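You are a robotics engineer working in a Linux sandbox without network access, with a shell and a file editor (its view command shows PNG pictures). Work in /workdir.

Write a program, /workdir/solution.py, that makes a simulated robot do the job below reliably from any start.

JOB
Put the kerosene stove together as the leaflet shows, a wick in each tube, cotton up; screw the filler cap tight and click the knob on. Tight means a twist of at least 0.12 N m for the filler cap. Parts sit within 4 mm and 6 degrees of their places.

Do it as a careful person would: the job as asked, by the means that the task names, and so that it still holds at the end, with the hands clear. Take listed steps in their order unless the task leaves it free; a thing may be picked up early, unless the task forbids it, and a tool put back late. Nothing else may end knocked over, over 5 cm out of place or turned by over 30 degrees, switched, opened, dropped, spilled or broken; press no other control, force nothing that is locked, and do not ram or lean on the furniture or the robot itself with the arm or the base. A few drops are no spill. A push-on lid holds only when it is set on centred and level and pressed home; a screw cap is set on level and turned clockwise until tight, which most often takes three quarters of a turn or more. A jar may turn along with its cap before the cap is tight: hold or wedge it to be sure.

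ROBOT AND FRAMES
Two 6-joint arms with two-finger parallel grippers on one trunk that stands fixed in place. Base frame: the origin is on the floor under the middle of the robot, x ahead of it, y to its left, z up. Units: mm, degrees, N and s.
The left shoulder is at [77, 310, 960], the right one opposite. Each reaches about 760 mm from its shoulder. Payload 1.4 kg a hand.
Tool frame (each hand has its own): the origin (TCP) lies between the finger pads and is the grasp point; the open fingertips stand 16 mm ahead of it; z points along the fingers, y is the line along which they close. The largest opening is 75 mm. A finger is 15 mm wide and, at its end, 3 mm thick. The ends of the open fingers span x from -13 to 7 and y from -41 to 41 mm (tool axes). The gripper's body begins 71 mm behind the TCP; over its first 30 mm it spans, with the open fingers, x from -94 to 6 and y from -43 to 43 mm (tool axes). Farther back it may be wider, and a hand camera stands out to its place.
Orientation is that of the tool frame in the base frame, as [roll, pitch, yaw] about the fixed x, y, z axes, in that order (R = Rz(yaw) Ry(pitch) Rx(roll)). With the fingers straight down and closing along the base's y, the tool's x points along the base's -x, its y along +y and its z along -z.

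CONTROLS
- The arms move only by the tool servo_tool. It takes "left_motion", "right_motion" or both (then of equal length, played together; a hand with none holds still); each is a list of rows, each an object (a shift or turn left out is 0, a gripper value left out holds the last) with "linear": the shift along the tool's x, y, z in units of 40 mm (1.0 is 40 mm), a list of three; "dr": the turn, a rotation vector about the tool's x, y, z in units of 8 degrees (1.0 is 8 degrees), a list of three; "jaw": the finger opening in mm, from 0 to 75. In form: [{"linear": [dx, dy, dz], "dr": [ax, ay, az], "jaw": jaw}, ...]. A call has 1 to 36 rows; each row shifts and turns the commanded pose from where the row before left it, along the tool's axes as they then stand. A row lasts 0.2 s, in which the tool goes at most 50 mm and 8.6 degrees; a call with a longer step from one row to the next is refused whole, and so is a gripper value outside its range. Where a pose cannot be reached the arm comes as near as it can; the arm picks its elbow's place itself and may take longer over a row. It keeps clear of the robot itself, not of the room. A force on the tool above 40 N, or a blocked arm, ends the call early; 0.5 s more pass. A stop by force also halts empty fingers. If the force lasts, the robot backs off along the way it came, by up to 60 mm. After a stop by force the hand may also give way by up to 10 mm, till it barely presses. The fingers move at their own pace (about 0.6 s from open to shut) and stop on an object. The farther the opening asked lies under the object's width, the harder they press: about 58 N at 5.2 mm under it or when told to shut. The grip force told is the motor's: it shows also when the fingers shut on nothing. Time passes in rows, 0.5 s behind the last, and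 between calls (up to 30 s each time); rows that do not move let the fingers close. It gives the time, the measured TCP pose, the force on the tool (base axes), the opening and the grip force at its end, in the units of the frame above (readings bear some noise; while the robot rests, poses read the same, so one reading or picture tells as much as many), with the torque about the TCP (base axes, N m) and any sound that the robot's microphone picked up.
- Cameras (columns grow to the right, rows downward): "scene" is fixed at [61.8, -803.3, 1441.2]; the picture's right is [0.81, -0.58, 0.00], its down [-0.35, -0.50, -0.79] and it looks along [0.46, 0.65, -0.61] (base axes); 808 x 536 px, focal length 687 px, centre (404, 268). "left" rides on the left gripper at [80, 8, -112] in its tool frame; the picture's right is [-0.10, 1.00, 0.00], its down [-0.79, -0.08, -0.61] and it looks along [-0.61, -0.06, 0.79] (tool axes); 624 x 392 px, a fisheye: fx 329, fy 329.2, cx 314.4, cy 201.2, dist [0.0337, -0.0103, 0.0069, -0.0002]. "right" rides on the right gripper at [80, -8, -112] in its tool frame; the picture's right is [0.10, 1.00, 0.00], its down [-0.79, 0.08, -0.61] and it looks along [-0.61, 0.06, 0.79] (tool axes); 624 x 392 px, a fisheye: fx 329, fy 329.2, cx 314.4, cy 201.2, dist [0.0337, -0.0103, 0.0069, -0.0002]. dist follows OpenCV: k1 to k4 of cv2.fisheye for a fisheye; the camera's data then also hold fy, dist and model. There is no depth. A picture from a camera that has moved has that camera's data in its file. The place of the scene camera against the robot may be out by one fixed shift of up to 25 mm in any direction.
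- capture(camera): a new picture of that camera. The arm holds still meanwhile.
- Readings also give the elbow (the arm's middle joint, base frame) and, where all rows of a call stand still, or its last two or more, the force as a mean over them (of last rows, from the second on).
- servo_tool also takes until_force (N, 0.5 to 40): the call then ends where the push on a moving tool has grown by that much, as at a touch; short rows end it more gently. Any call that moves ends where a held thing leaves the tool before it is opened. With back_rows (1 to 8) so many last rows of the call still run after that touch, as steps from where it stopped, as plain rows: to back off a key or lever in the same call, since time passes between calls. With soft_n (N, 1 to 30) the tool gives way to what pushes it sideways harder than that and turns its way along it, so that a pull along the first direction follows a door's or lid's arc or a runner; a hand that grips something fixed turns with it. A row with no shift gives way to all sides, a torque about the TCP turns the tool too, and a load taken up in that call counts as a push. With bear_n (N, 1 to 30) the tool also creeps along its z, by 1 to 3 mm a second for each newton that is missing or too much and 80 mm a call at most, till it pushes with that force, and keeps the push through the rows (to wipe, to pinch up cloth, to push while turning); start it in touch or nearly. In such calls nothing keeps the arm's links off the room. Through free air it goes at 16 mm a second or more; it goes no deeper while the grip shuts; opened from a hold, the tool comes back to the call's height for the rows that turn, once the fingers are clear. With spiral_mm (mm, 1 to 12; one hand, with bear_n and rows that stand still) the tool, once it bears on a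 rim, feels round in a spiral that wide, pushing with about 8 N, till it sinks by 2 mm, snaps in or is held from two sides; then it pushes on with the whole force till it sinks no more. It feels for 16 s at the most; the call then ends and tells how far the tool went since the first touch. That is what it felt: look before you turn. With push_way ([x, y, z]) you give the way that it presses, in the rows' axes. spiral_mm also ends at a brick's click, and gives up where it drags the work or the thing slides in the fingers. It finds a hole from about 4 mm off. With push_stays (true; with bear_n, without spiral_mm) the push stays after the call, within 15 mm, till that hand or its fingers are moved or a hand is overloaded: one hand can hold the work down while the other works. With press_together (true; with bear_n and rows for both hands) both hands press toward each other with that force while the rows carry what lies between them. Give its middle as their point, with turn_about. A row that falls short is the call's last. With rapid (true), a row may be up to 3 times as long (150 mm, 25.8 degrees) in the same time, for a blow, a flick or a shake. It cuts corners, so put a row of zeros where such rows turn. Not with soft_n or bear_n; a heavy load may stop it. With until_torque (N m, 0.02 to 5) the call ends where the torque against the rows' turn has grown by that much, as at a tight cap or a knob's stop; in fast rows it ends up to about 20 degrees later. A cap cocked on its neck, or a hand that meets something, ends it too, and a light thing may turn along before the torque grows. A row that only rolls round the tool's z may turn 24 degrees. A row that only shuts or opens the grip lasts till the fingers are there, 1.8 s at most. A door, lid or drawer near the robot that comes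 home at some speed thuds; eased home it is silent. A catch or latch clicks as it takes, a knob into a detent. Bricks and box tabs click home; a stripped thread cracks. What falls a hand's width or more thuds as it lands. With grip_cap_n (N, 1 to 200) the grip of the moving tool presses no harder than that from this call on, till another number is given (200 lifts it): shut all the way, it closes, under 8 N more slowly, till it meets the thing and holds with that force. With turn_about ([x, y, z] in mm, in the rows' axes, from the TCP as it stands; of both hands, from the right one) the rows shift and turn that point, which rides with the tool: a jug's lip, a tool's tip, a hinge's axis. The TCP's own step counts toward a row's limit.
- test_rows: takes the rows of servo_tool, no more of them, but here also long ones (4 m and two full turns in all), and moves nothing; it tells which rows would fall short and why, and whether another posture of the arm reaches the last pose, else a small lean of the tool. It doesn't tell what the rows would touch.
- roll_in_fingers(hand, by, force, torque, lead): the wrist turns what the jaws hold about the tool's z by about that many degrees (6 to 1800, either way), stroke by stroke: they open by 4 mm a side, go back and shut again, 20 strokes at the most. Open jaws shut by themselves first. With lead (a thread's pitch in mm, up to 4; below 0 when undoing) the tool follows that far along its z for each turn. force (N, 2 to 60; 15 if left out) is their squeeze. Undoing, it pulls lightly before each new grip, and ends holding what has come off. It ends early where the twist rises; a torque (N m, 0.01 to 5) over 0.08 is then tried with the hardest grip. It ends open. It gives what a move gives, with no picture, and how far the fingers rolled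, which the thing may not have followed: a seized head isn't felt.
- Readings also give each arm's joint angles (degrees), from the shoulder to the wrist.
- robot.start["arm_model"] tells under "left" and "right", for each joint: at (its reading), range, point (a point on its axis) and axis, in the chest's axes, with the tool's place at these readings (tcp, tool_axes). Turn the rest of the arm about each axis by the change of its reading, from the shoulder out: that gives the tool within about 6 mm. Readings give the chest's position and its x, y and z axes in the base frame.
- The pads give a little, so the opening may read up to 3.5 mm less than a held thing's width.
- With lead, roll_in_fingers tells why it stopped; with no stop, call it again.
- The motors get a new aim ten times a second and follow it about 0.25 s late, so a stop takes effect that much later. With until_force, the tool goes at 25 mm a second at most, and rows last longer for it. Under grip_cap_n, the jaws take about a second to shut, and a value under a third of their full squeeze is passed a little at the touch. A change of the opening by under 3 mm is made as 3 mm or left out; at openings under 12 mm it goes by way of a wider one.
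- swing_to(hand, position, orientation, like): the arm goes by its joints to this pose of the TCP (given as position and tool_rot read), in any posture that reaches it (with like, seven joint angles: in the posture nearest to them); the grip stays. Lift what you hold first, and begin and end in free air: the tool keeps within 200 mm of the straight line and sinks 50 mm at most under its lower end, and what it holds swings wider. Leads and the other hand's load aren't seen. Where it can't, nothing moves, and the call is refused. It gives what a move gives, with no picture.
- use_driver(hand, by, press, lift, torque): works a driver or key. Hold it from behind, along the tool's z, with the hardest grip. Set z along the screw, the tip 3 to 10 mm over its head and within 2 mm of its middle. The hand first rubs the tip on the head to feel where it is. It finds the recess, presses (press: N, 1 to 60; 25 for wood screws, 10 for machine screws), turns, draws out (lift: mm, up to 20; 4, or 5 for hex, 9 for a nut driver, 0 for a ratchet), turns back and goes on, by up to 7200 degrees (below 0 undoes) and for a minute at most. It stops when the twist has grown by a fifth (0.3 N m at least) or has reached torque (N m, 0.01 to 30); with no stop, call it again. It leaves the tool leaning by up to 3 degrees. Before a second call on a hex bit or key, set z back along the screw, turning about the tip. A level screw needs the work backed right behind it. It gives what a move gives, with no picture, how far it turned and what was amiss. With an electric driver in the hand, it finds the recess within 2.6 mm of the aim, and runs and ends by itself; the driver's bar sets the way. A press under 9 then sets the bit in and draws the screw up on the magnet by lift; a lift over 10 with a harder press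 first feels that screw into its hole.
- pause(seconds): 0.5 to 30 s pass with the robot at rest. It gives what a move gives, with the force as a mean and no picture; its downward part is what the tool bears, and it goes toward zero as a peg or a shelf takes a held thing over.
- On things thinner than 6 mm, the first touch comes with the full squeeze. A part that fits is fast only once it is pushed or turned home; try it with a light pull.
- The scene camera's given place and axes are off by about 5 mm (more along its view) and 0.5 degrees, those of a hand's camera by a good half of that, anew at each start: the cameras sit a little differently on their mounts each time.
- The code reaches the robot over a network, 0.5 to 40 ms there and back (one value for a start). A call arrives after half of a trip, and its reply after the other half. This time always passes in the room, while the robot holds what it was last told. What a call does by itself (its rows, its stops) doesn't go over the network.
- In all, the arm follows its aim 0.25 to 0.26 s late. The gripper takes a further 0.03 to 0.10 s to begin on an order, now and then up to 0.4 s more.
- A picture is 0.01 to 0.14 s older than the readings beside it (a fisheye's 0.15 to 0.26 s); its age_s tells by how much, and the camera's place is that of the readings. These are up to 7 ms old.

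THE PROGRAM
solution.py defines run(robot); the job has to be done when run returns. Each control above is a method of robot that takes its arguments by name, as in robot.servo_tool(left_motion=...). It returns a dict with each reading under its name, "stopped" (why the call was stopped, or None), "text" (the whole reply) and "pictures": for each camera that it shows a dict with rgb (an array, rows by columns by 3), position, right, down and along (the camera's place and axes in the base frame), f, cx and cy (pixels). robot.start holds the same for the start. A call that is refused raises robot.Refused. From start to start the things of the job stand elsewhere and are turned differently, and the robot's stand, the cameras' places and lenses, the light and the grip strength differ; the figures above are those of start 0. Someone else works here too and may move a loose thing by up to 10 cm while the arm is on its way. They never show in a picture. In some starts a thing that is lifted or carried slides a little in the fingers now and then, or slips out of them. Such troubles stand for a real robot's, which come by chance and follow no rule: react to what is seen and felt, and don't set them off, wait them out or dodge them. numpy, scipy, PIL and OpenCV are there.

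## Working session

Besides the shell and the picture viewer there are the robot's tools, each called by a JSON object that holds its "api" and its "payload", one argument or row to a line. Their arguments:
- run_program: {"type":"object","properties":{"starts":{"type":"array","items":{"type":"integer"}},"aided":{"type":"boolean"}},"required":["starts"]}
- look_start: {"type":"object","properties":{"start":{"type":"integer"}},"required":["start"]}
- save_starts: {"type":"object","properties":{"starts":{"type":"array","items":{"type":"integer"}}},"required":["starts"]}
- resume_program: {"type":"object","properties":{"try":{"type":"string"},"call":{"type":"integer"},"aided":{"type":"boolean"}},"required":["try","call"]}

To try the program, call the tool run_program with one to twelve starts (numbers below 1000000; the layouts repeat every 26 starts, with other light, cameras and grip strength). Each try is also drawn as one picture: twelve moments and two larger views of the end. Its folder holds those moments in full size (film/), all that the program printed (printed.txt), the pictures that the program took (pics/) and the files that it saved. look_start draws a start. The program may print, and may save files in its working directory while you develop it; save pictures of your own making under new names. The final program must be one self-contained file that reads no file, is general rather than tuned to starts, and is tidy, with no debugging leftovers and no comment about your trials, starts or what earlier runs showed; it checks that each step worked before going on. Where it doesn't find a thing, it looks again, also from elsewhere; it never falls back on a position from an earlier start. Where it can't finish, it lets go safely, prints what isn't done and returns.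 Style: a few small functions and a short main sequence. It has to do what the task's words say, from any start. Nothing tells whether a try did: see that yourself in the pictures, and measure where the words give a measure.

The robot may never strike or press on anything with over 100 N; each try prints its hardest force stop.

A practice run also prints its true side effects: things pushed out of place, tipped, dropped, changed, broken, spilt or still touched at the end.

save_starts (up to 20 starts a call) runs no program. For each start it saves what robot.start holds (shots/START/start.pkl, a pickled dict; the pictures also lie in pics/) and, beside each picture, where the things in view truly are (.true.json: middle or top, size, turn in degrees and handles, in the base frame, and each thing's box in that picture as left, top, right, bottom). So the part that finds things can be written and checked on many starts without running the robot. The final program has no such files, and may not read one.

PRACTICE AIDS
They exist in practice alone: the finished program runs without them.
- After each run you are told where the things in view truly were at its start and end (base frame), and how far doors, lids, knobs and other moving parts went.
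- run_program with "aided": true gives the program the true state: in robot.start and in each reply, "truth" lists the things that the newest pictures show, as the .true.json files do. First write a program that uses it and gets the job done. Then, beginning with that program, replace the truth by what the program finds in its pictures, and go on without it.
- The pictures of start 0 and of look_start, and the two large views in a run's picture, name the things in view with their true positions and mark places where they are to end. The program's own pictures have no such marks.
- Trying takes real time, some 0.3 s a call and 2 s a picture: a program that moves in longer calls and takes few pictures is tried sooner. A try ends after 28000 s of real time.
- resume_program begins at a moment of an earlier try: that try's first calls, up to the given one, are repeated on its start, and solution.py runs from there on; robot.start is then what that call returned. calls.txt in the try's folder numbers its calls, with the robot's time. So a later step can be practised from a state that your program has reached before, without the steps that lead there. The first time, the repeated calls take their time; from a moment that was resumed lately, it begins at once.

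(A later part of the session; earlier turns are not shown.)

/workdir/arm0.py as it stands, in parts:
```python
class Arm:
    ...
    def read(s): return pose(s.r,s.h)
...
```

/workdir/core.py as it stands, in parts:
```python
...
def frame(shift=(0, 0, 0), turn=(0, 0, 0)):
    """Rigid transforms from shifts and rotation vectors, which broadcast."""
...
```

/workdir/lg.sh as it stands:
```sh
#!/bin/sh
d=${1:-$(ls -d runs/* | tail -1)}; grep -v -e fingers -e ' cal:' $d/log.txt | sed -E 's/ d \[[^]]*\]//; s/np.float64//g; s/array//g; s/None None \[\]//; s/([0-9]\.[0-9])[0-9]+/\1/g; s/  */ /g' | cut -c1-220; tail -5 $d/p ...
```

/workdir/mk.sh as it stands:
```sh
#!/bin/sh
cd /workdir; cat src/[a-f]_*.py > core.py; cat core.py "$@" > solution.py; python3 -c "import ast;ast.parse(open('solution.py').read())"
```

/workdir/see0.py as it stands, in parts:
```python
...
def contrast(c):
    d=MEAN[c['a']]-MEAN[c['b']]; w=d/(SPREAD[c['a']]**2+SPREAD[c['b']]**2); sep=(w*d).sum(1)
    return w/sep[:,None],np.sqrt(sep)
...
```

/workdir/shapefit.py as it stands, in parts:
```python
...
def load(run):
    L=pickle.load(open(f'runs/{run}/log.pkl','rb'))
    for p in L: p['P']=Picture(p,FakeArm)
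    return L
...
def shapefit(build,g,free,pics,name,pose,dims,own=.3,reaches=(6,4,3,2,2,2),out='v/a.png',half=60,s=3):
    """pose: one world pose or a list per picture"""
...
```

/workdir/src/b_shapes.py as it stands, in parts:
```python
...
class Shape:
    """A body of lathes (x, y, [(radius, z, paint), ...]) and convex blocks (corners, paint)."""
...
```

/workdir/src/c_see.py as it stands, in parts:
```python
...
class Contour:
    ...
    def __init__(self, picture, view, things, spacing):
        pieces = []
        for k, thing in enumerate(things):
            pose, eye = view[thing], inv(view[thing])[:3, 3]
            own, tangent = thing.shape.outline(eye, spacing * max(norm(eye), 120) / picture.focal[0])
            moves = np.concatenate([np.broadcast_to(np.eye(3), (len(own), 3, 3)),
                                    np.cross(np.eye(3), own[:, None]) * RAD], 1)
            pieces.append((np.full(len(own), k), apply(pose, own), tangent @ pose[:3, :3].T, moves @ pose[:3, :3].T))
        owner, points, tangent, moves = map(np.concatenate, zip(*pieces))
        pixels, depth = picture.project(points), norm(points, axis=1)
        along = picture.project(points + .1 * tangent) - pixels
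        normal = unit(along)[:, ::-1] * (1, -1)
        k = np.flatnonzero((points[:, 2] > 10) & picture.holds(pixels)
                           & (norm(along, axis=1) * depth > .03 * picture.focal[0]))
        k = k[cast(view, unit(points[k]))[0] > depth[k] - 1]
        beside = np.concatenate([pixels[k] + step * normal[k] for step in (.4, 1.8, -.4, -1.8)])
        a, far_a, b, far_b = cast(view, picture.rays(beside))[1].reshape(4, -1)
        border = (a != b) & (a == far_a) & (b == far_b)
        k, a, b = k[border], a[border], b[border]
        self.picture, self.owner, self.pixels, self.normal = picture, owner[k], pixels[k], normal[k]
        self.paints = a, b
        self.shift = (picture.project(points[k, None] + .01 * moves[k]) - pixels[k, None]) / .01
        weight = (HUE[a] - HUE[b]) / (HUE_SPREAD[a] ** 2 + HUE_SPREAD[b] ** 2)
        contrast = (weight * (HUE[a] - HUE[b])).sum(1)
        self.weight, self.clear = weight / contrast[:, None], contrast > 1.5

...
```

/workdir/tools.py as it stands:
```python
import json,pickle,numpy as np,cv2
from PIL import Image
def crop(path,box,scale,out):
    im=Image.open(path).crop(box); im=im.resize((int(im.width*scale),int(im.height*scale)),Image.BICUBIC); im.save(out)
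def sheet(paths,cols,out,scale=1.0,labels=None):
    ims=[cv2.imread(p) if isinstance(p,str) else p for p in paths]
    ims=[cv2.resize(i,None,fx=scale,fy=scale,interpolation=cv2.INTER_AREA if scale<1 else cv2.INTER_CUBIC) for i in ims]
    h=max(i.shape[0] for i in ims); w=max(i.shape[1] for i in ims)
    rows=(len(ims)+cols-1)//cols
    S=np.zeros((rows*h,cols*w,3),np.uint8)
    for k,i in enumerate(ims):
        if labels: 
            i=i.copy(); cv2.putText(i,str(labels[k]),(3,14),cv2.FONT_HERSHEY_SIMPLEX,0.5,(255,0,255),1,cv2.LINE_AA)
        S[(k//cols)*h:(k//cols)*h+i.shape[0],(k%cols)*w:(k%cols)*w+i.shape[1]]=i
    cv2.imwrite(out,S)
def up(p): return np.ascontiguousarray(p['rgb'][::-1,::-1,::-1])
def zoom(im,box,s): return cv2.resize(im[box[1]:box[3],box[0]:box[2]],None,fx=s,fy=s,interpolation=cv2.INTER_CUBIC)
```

View /workdir/v/a.png

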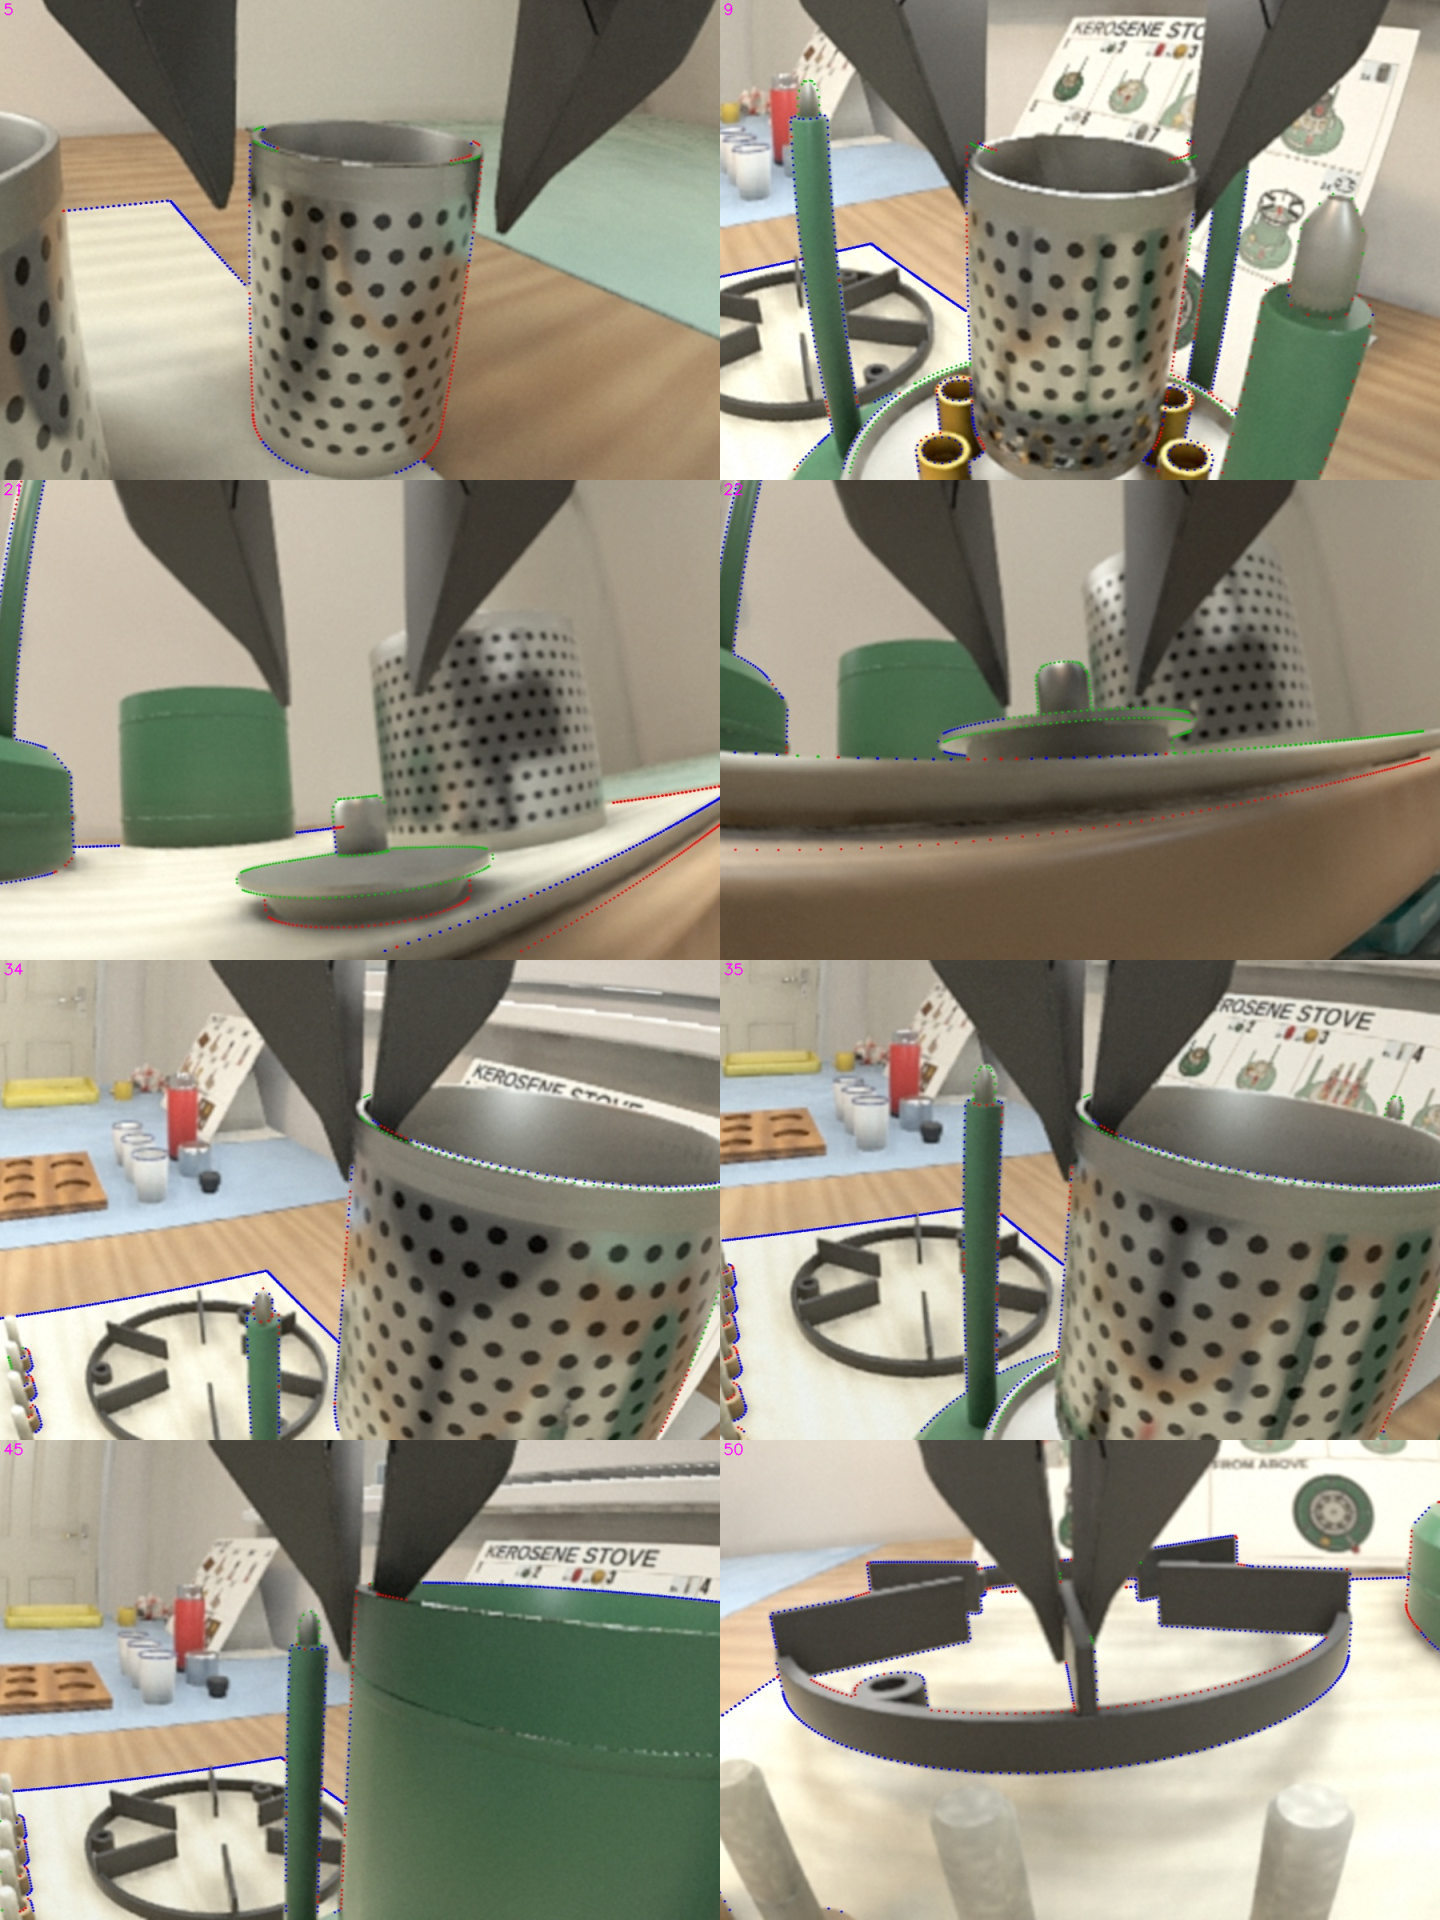

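```bash
cd /workdir
python3 - <<'E'
s=open('src/c_see.py').read()
s=s.replace("""        border = (a != b) & (a == far_a) & (b == far_b)
        k, a, b = k[border], a[border], b[border]
""","""        k, a, b = k[a != b], far_a[a != b], far_b[a != b]
""")
s=s.replace("weight / contrast[:, None], contrast > 1.5","weight / (contrast[:, None] + 1e-9), contrast > 1.5")
open('src/c_see.py','w').write(s)
E
./mk.sh; cat > t13.py <<'E'
from shapefit import *
L=load('010_start2'); M=load('011_start2'); ims=[]
def sl(g): return Shape([(0,0,[(g.Rb,0,'steel'),(g.Rb,g.z0,'steel'),(g.R,g.z0,'steel'),(g.R,g.z1,'steel'),(g.Rt,g.z1,'steel'),(g.Rt,g.H,'rim'),(g.r,g.H,'inside'),(g.r,0,'')])])
S=np.array([535,-30,752])
ims+=shapefit(sl,dict(Rb=30,z0=5,R=29.7,z1=79,Rt=30,H=88,r=28),['Rb','R','Rt','H','r'],[L[21],L[22],M[4],M[5]],'inner',frame(np.array([422,-442,752])-S),[0,1],half=110,s=2)
ims+=shapefit(sl,dict(Rb=52,z0=5,R=52,z1=86,Rt=52.5,H=96,r=50.5),['Rb','R','Rt','H','r'],[L[21],L[23],L[24],M[28]],'outer',frame(np.array([405,-315,752])-S),[0,1],half=110,s=2)
sh=lambda g:Shape([(0,0,[(g.R,0,'green'),(g.R,g.H,'rim'),(g.r,g.H,'green'),(g.r,0,'')])])
ims+=shapefit(sh,dict(R=69,H=112,r=67),['R','H','r'],[L[25],L[26],L[23],M[38]],'heat',frame(np.array([648,-264,752])-S),[0,1],half=110,s=2)
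sheet(ims,4,'v/a.png')
K=pickle.load(open('runs/005_start24/log.pkl','rb'))
from tools import up,zoom
sheet([zoom(up(K[24]),(180,150,480,392),3),zoom(up(L[22]),(160,150,460,392),3)],2,'v/b.png')
sheet(['v/a.png','v/b.png'],1,'v/a.png'); im=cv2.imread('v/a.png'); cv2.imwrite('v/a.png',im[:2050])
E
python3 t13.py
```

```text
{'Rb': 29.66, 'z0': 5, 'R': 29.57, 'z1': 79, 'Rt': 29.83, 'H': 88.52, 'r': 27.76} rms 0.53 found 0.5 [-113.58 -412.88    0.      0.      0.      0.  ]
{'Rb': 51.68, 'z0': 5, 'R': 51.42, 'z1': 86, 'Rt': 51.89, 'H': 97.16, 'r': 50.18} rms 0.6 found 0.59 [-130.33 -285.65    0.      0.      0.      0.  ]
{'R': 69.14, 'H': 112.69, 'r': 67.1} rms 0.52 found 0.63 [ 114.33 -235.06    0.      0.      0.      0.  ]
```

View /workdir/v/a.png

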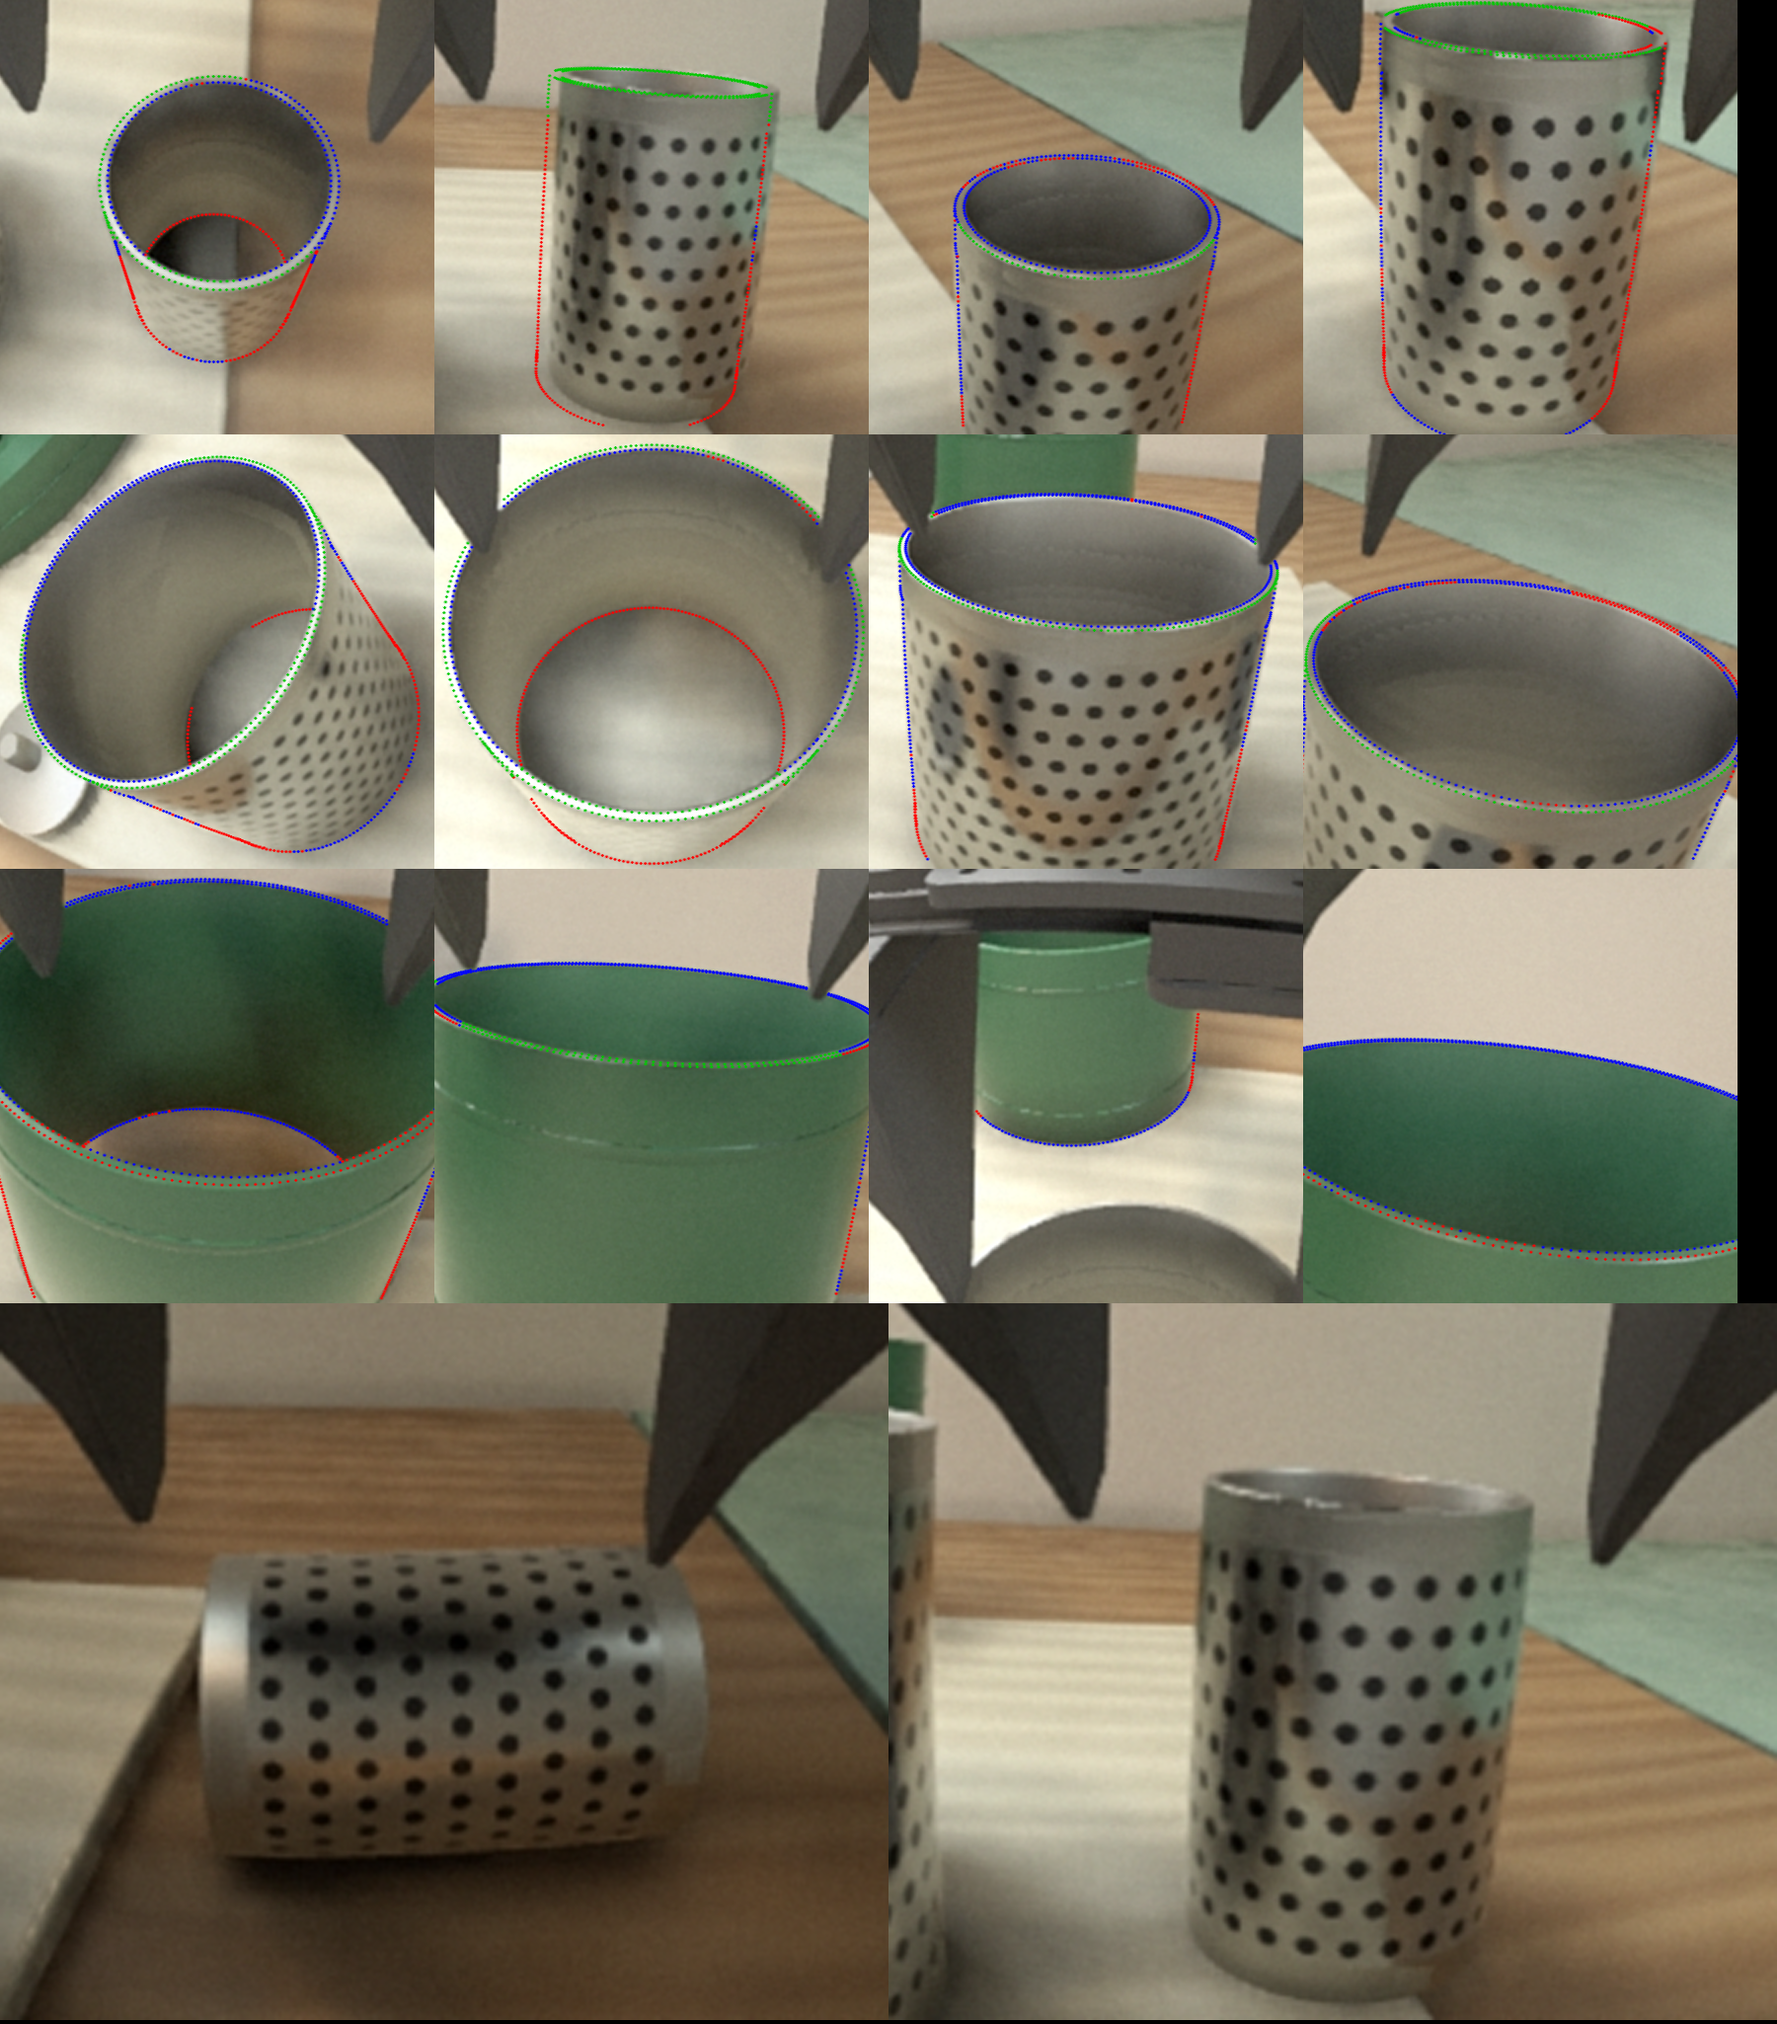

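```bash
cd /workdir && ls && cat mk.sh && wc -l src/*.py && cat src/a_math.py src/b_shapes.py
```

```text
arm0.py
ba.py
baf.py
base.py
core.py
dev.py
err8.pkl
exp1.py
exp2.py
exp3.py
geo.json
geo0.py
lg.sh
mk.sh
pics
replay.py
runs
see0.py
shapefit.py
shots
solution.py
src
start0
t1.py
t10.py
t11.py
t12.py
t13.py
t2.py
t3.py
t4.py
t5.py
t6.py
t7.py
t8.py
t9.py
tools.py
v
x1.py
x2.py
x3.py
x4.py
xcommon.py
#!/bin/sh
cd /workdir; cat src/[a-f]_*.py > core.py; cat core.py "$@" > solution.py; python3 -c "import ast;ast.parse(open('solution.py').read())"
   73 src/a_math.py
  168 src/b_shapes.py
  121 src/c_see.py
  115 src/d_world.py
  205 src/e_arm.py
   27 src/f_plan.py
  709 total
"""Assembles the kerosene stove: knob, filler cap, wicks, sleeves, spreader, shield, pan support.

Lengths are in mm and angles in degrees. The world frame lies on the work board under the stove.
"""
import cv2
import numpy as np
from numpy.linalg import inv, norm
from scipy.sparse.csgraph import dijkstra
from scipy.spatial import ConvexHull
from scipy.spatial.transform import Rotation

X, Y, Z = np.eye(3)
RAD = np.pi / 180


class Trouble(Exception):
    """A step did not go as it should."""


# ---------------------------------------------------------------- geometry

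def frame(shift=(0, 0, 0), turn=(0, 0, 0)):
    """Rigid transforms from shifts and rotation vectors, which broadcast."""
    shift, turn = np.broadcast_arrays(np.asarray(shift, float), np.asarray(turn, float))
    m = np.tile(np.eye(4), shift.shape[:-1] + (1, 1))
    m[..., :3, :3] = Rotation.from_rotvec(turn.reshape(-1, 3) * RAD).as_matrix().reshape(m[..., :3, :3].shape)
    m[..., :3, 3] = shift
    return m


def spin(axis, angle):
    return frame(turn=np.multiply.outer(angle, axis))


def twist(v):
    return frame(v[..., :3], v[..., 3:])


def untwist(m):
    return np.r_[m[:3, 3], Rotation.from_matrix(m[:3, :3]).as_rotvec(degrees=True)]


def adjoint(m):
    """Carries a twist from frame m to the frame that m is given in."""
    r = m[:3, :3]
    return np.block([[r, np.cross(m[:3, 3], r.T).T * RAD], [0 * r, r]])


def apply(m, points):
    return points @ np.swapaxes(m[..., :3, :3], -1, -2) + m[..., None, :3, 3]


def unit(v):
    return v / (norm(v, axis=-1, keepdims=True) + 1e-12)


def polar(radius, angle):
    return radius * np.cos(angle * RAD), radius * np.sin(angle * RAD)


def grid(*axes):
    return np.stack(np.meshgrid(*axes, indexing='ij'), -1).reshape(-1, len(axes)).astype(float)


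def pointing(place, yaw, pitch):
    """Tool pose: fingers down, leant away from the camera's side by pitch, then turned by yaw."""
    return frame(place) @ spin(Z, yaw) @ spin(Y, 180 - np.asarray(pitch, float))


def tilt_of(pose):
    return np.arccos(np.clip(pose[2, 2], -1, 1)) / RAD


# ---------------------------------------------------------------- shapes

# Mean and spread of (green - red, yellow - blue, brightness), in log units.
PAINTS = {
    'air': ((-.1, .25, 4.8), (.2, .25, .7)),
    'green': ((.65, .35, 4.1), (.15, .15, .5)),
    'brass': ((-.35, 1.35, 4.3), (.1, .3, .5)),
    'bore': ((-.4, 1.2, 3.5), (.1, .3, .5)),
    'red': ((-1.2, .6, 4.3), (.25, .2, .4)),
    'hole': ((-1.2, .6, 3.4), (.25, .2, .4)),
    'black': ((-.08, .15, 4.0), (.07, .1, .35)),
    'steel': ((-.1, .22, 4.8), (.07, .1, .35)),
    'inside': ((-.1, .22, 4.4), (.07, .1, .45)),
    'rim': ((-.07, .2, 5.1), (.07, .1, .35)),
    'board': ((-.04, .2, 5.45), (.05, .1, .15)),
    'side': ((-.12, .33, 5.0), (.07, .1, .25)),
    'wood': ((-.35, .55, 4.9), (.07, .1, .25)),
    'cup': ((-.3, .55, 4.8), (.08, .12, .4)),
    'tin': ((-.06, .15, 5.1), (.07, .12, .5)),
    'cotton': ((-.07, .25, 5.1), (.07, .12, .5)),
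    'hand': ((-.08, .12, 4.0), (.07, .1, .4)),
}
PAINT = {name: k for k, name in enumerate(PAINTS)}
HUE, HUE_SPREAD = np.array(list(PAINTS.values())).transpose(1, 0, 2)


def beads(lengths, gap):
    """Evenly spaced fractions along pieces of these lengths, and the piece that each lies on."""
    n = np.round(lengths / gap).astype(int)
    piece = np.repeat(np.arange(len(n)), n)
    return piece, (np.arange(n.sum()) - (np.cumsum(n) - n)[piece] + .5) / n[piece]


class Shape:
    """A body of lathes (x, y, [(radius, z, paint), ...]) and convex blocks (corners, paint)."""

    def __init__(self, lathes=(), blocks=()):
        self.bands = np.reshape([(x, y, a[0], a[1], b[0], b[1] + 1e-3 * (a[1] == b[1]), PAINT[a[2]])
                                 for x, y, line in lathes for a, b in zip(line, line[1:])], (-1, 7))
        self.rings = np.reshape([(x, y, *v[:2]) for x, y, line in lathes for v in line], (-1, 4))
        self.tubes = [(x, y, *np.sort([v[:2] for v in line], 0)[[0, -1]].T) for x, y, line in lathes]
        self.blocks, edges = [], []
        for corners, paint in blocks:
            hull = ConvexHull(corners)
            faces = hull.equations
            self.blocks.append((np.unique(faces.round(5), axis=0), PAINT[paint]))
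            edges += [hull.points[np.delete(hull.simplices[i], k)] for (i, k), j in np.ndenumerate(hull.neighbors)
                      if j > i and faces[i, :3] @ faces[j, :3] < .99]
        self.edges = np.reshape(edges, (-1, 2, 3))
        points = self.outline(1e4 * X, 4)[0]
        self.middle = (points.min(0) + points.max(0)) / 2
        self.radius = norm(points - self.middle, axis=1).max() + 2

    def outline(self, eye, gap):
        """Points and tangents on the edges, and on the silhouettes as seen from the eye."""
        x, y, r0, z0, r1, z1, _ = self.bands.T
        cos = (r0 + (eye[2] - z0) * (r1 - r0) / (z1 - z0)) / np.hypot(eye[0] - x, eye[1] - y)
        lines = [self.edges]
        for side in (1, -1):
            a = np.arctan2(eye[1] - y, eye[0] - x) + side * np.arccos(np.clip(cos, -1, 1))
            ends = [np.c_[x + r * np.cos(a), y + r * np.sin(a), z] for r, z in ((r0, z0), (r1, z1))]
            lines.append(np.stack(ends, 1)[abs(cos) < 1])
        lines = np.concatenate(lines)
        span = lines[:, 1] - lines[:, 0]
        i, t = beads(norm(span, axis=1), gap)
        j, a = beads(2 * np.pi * self.rings[:, 2], gap)
        (x, y, r, z), (c, s) = self.rings[j].T, polar(1, 360 * a)
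        return (np.r_[lines[i, 0] + t[:, None] * span[i], np.c_[x + r * c, y + r * s, z]],
                np.r_[unit(span[i]), np.c_[-s, c, 0 * a]])

    def cast(self, eye, rays):
        """Distance along each ray from the eye to the body, and the paint that it meets."""
        x, y, r0, z0, r1, z1, paints = self.bands.T[..., None]
        dx, dy, dz = rays.T
        slope = (r1 - r0) / (z1 - z0)
        x, y, r = eye[0] - x, eye[1] - y, r0 + slope * (eye[2] - z0)
        a, b = dx * dx + dy * dy - (slope * dz) ** 2, x * dx + y * dy - r * slope * dz
        disc = b * b - a * (x * x + y * y - r * r)
        hits, paints = [], [*paints[:, 0]] * 2
        for side in (1, -1):
            t = (side * np.sqrt(abs(disc)) - b) / a
            z = eye[2] + t * dz
            hits += [*np.where((disc > 0) & (t > 0) & ((z - z0) * (z - z1) <= 0), t, np.inf)]
        for faces, paint in self.blocks:
            along = faces[:, :3] @ rays.T + 1e-12
            t = -(faces[:, :3] @ eye + faces[:, 3])[:, None] / along
            enter, leave = np.where(along < 0, t, -np.inf).max(0), np.where(along > 0, t, np.inf).min(0)
            hits.append(np.where((enter < leave) & (enter > 0), enter, np.inf))
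            paints.append(paint)
        return np.min(hits, 0), np.array(paints, int)[np.argmin(hits, 0)]

    def distance(self, points):
        """How far points lie outside the body, on the safe side."""
        gaps = [(faces[:, :3] @ points.T + faces[:, 3:]).max(0) for faces, _ in self.blocks]
        for x, y, (r0, r1), (z0, z1) in self.tubes:
            r, z = np.hypot(points[:, 0] - x, points[:, 1] - y), points[:, 2]
            dr, dz = np.maximum(r - r1, r0 - r if r0 else -r1), np.maximum(z0 - z, z - z1)
            gaps.append(np.where((dr > 0) & (dz > 0), np.hypot(dr, dz), np.maximum(dr, dz)))
        return np.min(gaps, 0)

    def skin(self, gap):
        """Points all over the surface."""
        eyes = 1e4 * np.c_[(*polar(1, np.arange(0, 180, 15)), np.zeros(12))]
        points = [self.outline(eye, gap)[0] for eye in eyes]
        for faces, _ in self.blocks:
            own = points[0][(points[0] @ faces[:, :3].T + faces[:, 3]).max(1) < .1]
            cloud = grid(*[np.arange(a, b + 1, gap) for a, b in zip(own.min(0), own.max(0))])
            points.append(cloud[abs((cloud @ faces[:, :3].T + faces[:, 3]).max(1) + gap / 2) <= gap / 2 + .1])
        points = np.concatenate(points)
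        return points[np.unique((points / gap * 1.5).round(), axis=0, return_index=True)[1]]


def pipe(x, y, outer, inner, z0, z1, paint, lip=None, bore=None):
    return x, y, [(outer, z0, paint), (outer, z1, lip or paint), (inner, z1, bore or paint),
                  (inner, z0, lip or paint), (outer, z0, paint)]


def finger(side):
    cuts = [grid((back, 6.4), (side * inner, side * outer), (z,)) for z, back, inner, outer in
            ((15.9, -6, 0, 2.8), (-10.6, -27.7, .5, 7.5), (-49.6, -65, 3.8, 23.7), (-66, -90, 3.8, 23.7))]
    return Shape(blocks=[(np.r_[a, b], 'hand') for a, b in zip(cuts, cuts[1:])])


TABLE_TOP, PAN_FLOOR, TUBE_TOP, POST_SHOULDER = -12, 75.5, 103.2, 195.2
TUBES = [polar(40, 22.5 + 45 * k) for k in range(8)]
POSTS = [polar(90, 120 * k) for k in range(3)]
CUPS = [(-160, 69 + 38 * k) for k in range(8)]
NECK, PIN = polar(94.1, 162), polar(122.3, 207)

STOVE = Shape(
    [(0, 0, [(110, 0, 'green'), (115, 5, 'green'), (115, 45.7, 'green'), (105.8, 56.4, 'green'), (0, 62, '')]),
     (0, 0, [(0, 69.6, 'steel'), (74.8, 69.6, 'steel'), (74.8, PAN_FLOOR, 'steel'), (0, PAN_FLOOR, '')]),
     pipe(0, 0, 74.8, 72.3, PAN_FLOOR, 83, 'steel', 'rim'),
     (*NECK, [(11.5, 56, 'steel'), (11.5, 84.2, 'steel'), (9.85, 84.2, 'brass'), (9.85, 94.4, 'brass'),
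              (7.6, 94.4, 'inside'), (0, 94.4, '')]),
     (*PIN, [(3.3, 66, 'steel'), (3.3, 79, 'steel'), (0, 79, '')])]
    + [pipe(*at, 7.9, 5.85, PAN_FLOOR, TUBE_TOP, 'brass', bore='bore') for at in TUBES]
    + [(*at, [(6.1, 56, 'green'), (6.1, POST_SHOULDER, 'green'), (3.5, POST_SHOULDER, 'steel'),
              (3.5, 203, 'steel'), (1.5, 207, 'steel'), (0, 207, '')]) for at in POSTS],
    [(apply(spin(Z, 207), grid((50, 130.6), (-5, 5), (63, 66))), 'steel')])
BOARD = Shape([pipe(*at, 9.7, 6.5, 0, 14, 'cup') for at in CUPS],
              [(grid((-215, 125), (-420, 420), (-.02, 0)), 'board'),
               (grid((-215, 125), (-420, 420), (TABLE_TOP, -.02)), 'side')])
TABLE = Shape(blocks=[(grid((-245, 400), (-900, 900), (-60, TABLE_TOP)), 'wood')])
LEAFLET = Shape(blocks=[(grid((160, 400), (-100, 520), (TABLE_TOP, 260)), 'air')])
STAND = Shape(blocks=[(grid((-95, 162), (-425, 425), (700, 856)), 'hand')])
FINGERS = {side: finger(side) for side in (1, -1)}
PALM = Shape([(-44, 0, [(0, -205, 'hand'), (32, -205, 'hand'), (32, -100, '')])],
             [(grid((-94, 10), (-46, 46), (-102, -65)), 'hand')])
CAMERA = Shape(blocks=[(grid((66, 102), (-24, 24), (-136, -100)), 'hand'),
                       (grid((-15, 70), (-14, 14), (-130, -108)), 'hand')])

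WICK = Shape([(0, 0, [(0, 0, 'tin'), (3.5, 0, 'tin'), (5, 2, 'tin'), (5, 28, 'cotton'), (4.6, 29, 'cotton'),
                      (4.6, 51.5, 'cotton'), (0, 52, '')])])
KNOB = Shape([(0, 0, [(0, 14, 'hole'), (4.3, 14, 'hole'), (4.3, 0, 'red'), (10.7, 0, 'red'), (10.8, 16, 'red'),
                      (11.3, 22, 'red'), (8.5, 28, 'red'), (0, 28, '')])])
CAP = Shape([(0, 0, [(0, 14, 'bore'), (11, 14, 'bore'), (11, 0, 'brass'), (15.1, 0, 'brass'), (15.1, 15, 'brass'),
                     (13.6, 18, 'brass'), (0, 18, '')])])
INNER = Shape([pipe(0, 0, 30, 28, 0, 88, 'steel', 'rim', 'inside')])
OUTER = Shape([pipe(0, 0, 52.5, 50.5, 0, 96, 'steel', 'rim', 'inside')])
SHIELD = Shape([pipe(0, 0, 69.5, 67.5, 0, 112, 'green')])
SPREADER = Shape([(0, 0, [(0, 0, 'inside'), (26.5, 0, 'inside'), (26.5, 8, 'inside'), (33, 8, 'tin'), (33, 10, 'tin'),
                          (7, 13.5, '')]),
                  (0, 0, [(7, 13.5, 'inside'), (7, 25.5, 'inside'), (5.5, 28, 'tin'), (0, 28, '')])])
SUPPORT = Shape([pipe(0, 0, 103, 98.5, 0, 11, 'black')] + [pipe(*at, 8.4, 4.5, 0, 11.5, 'black') for at in POSTS],
                [(apply(spin(Z, a), grid((38.6, 102), (-1.7, 1.7), (4, 25))), 'black') for a in range(30, 360, 60)])
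```

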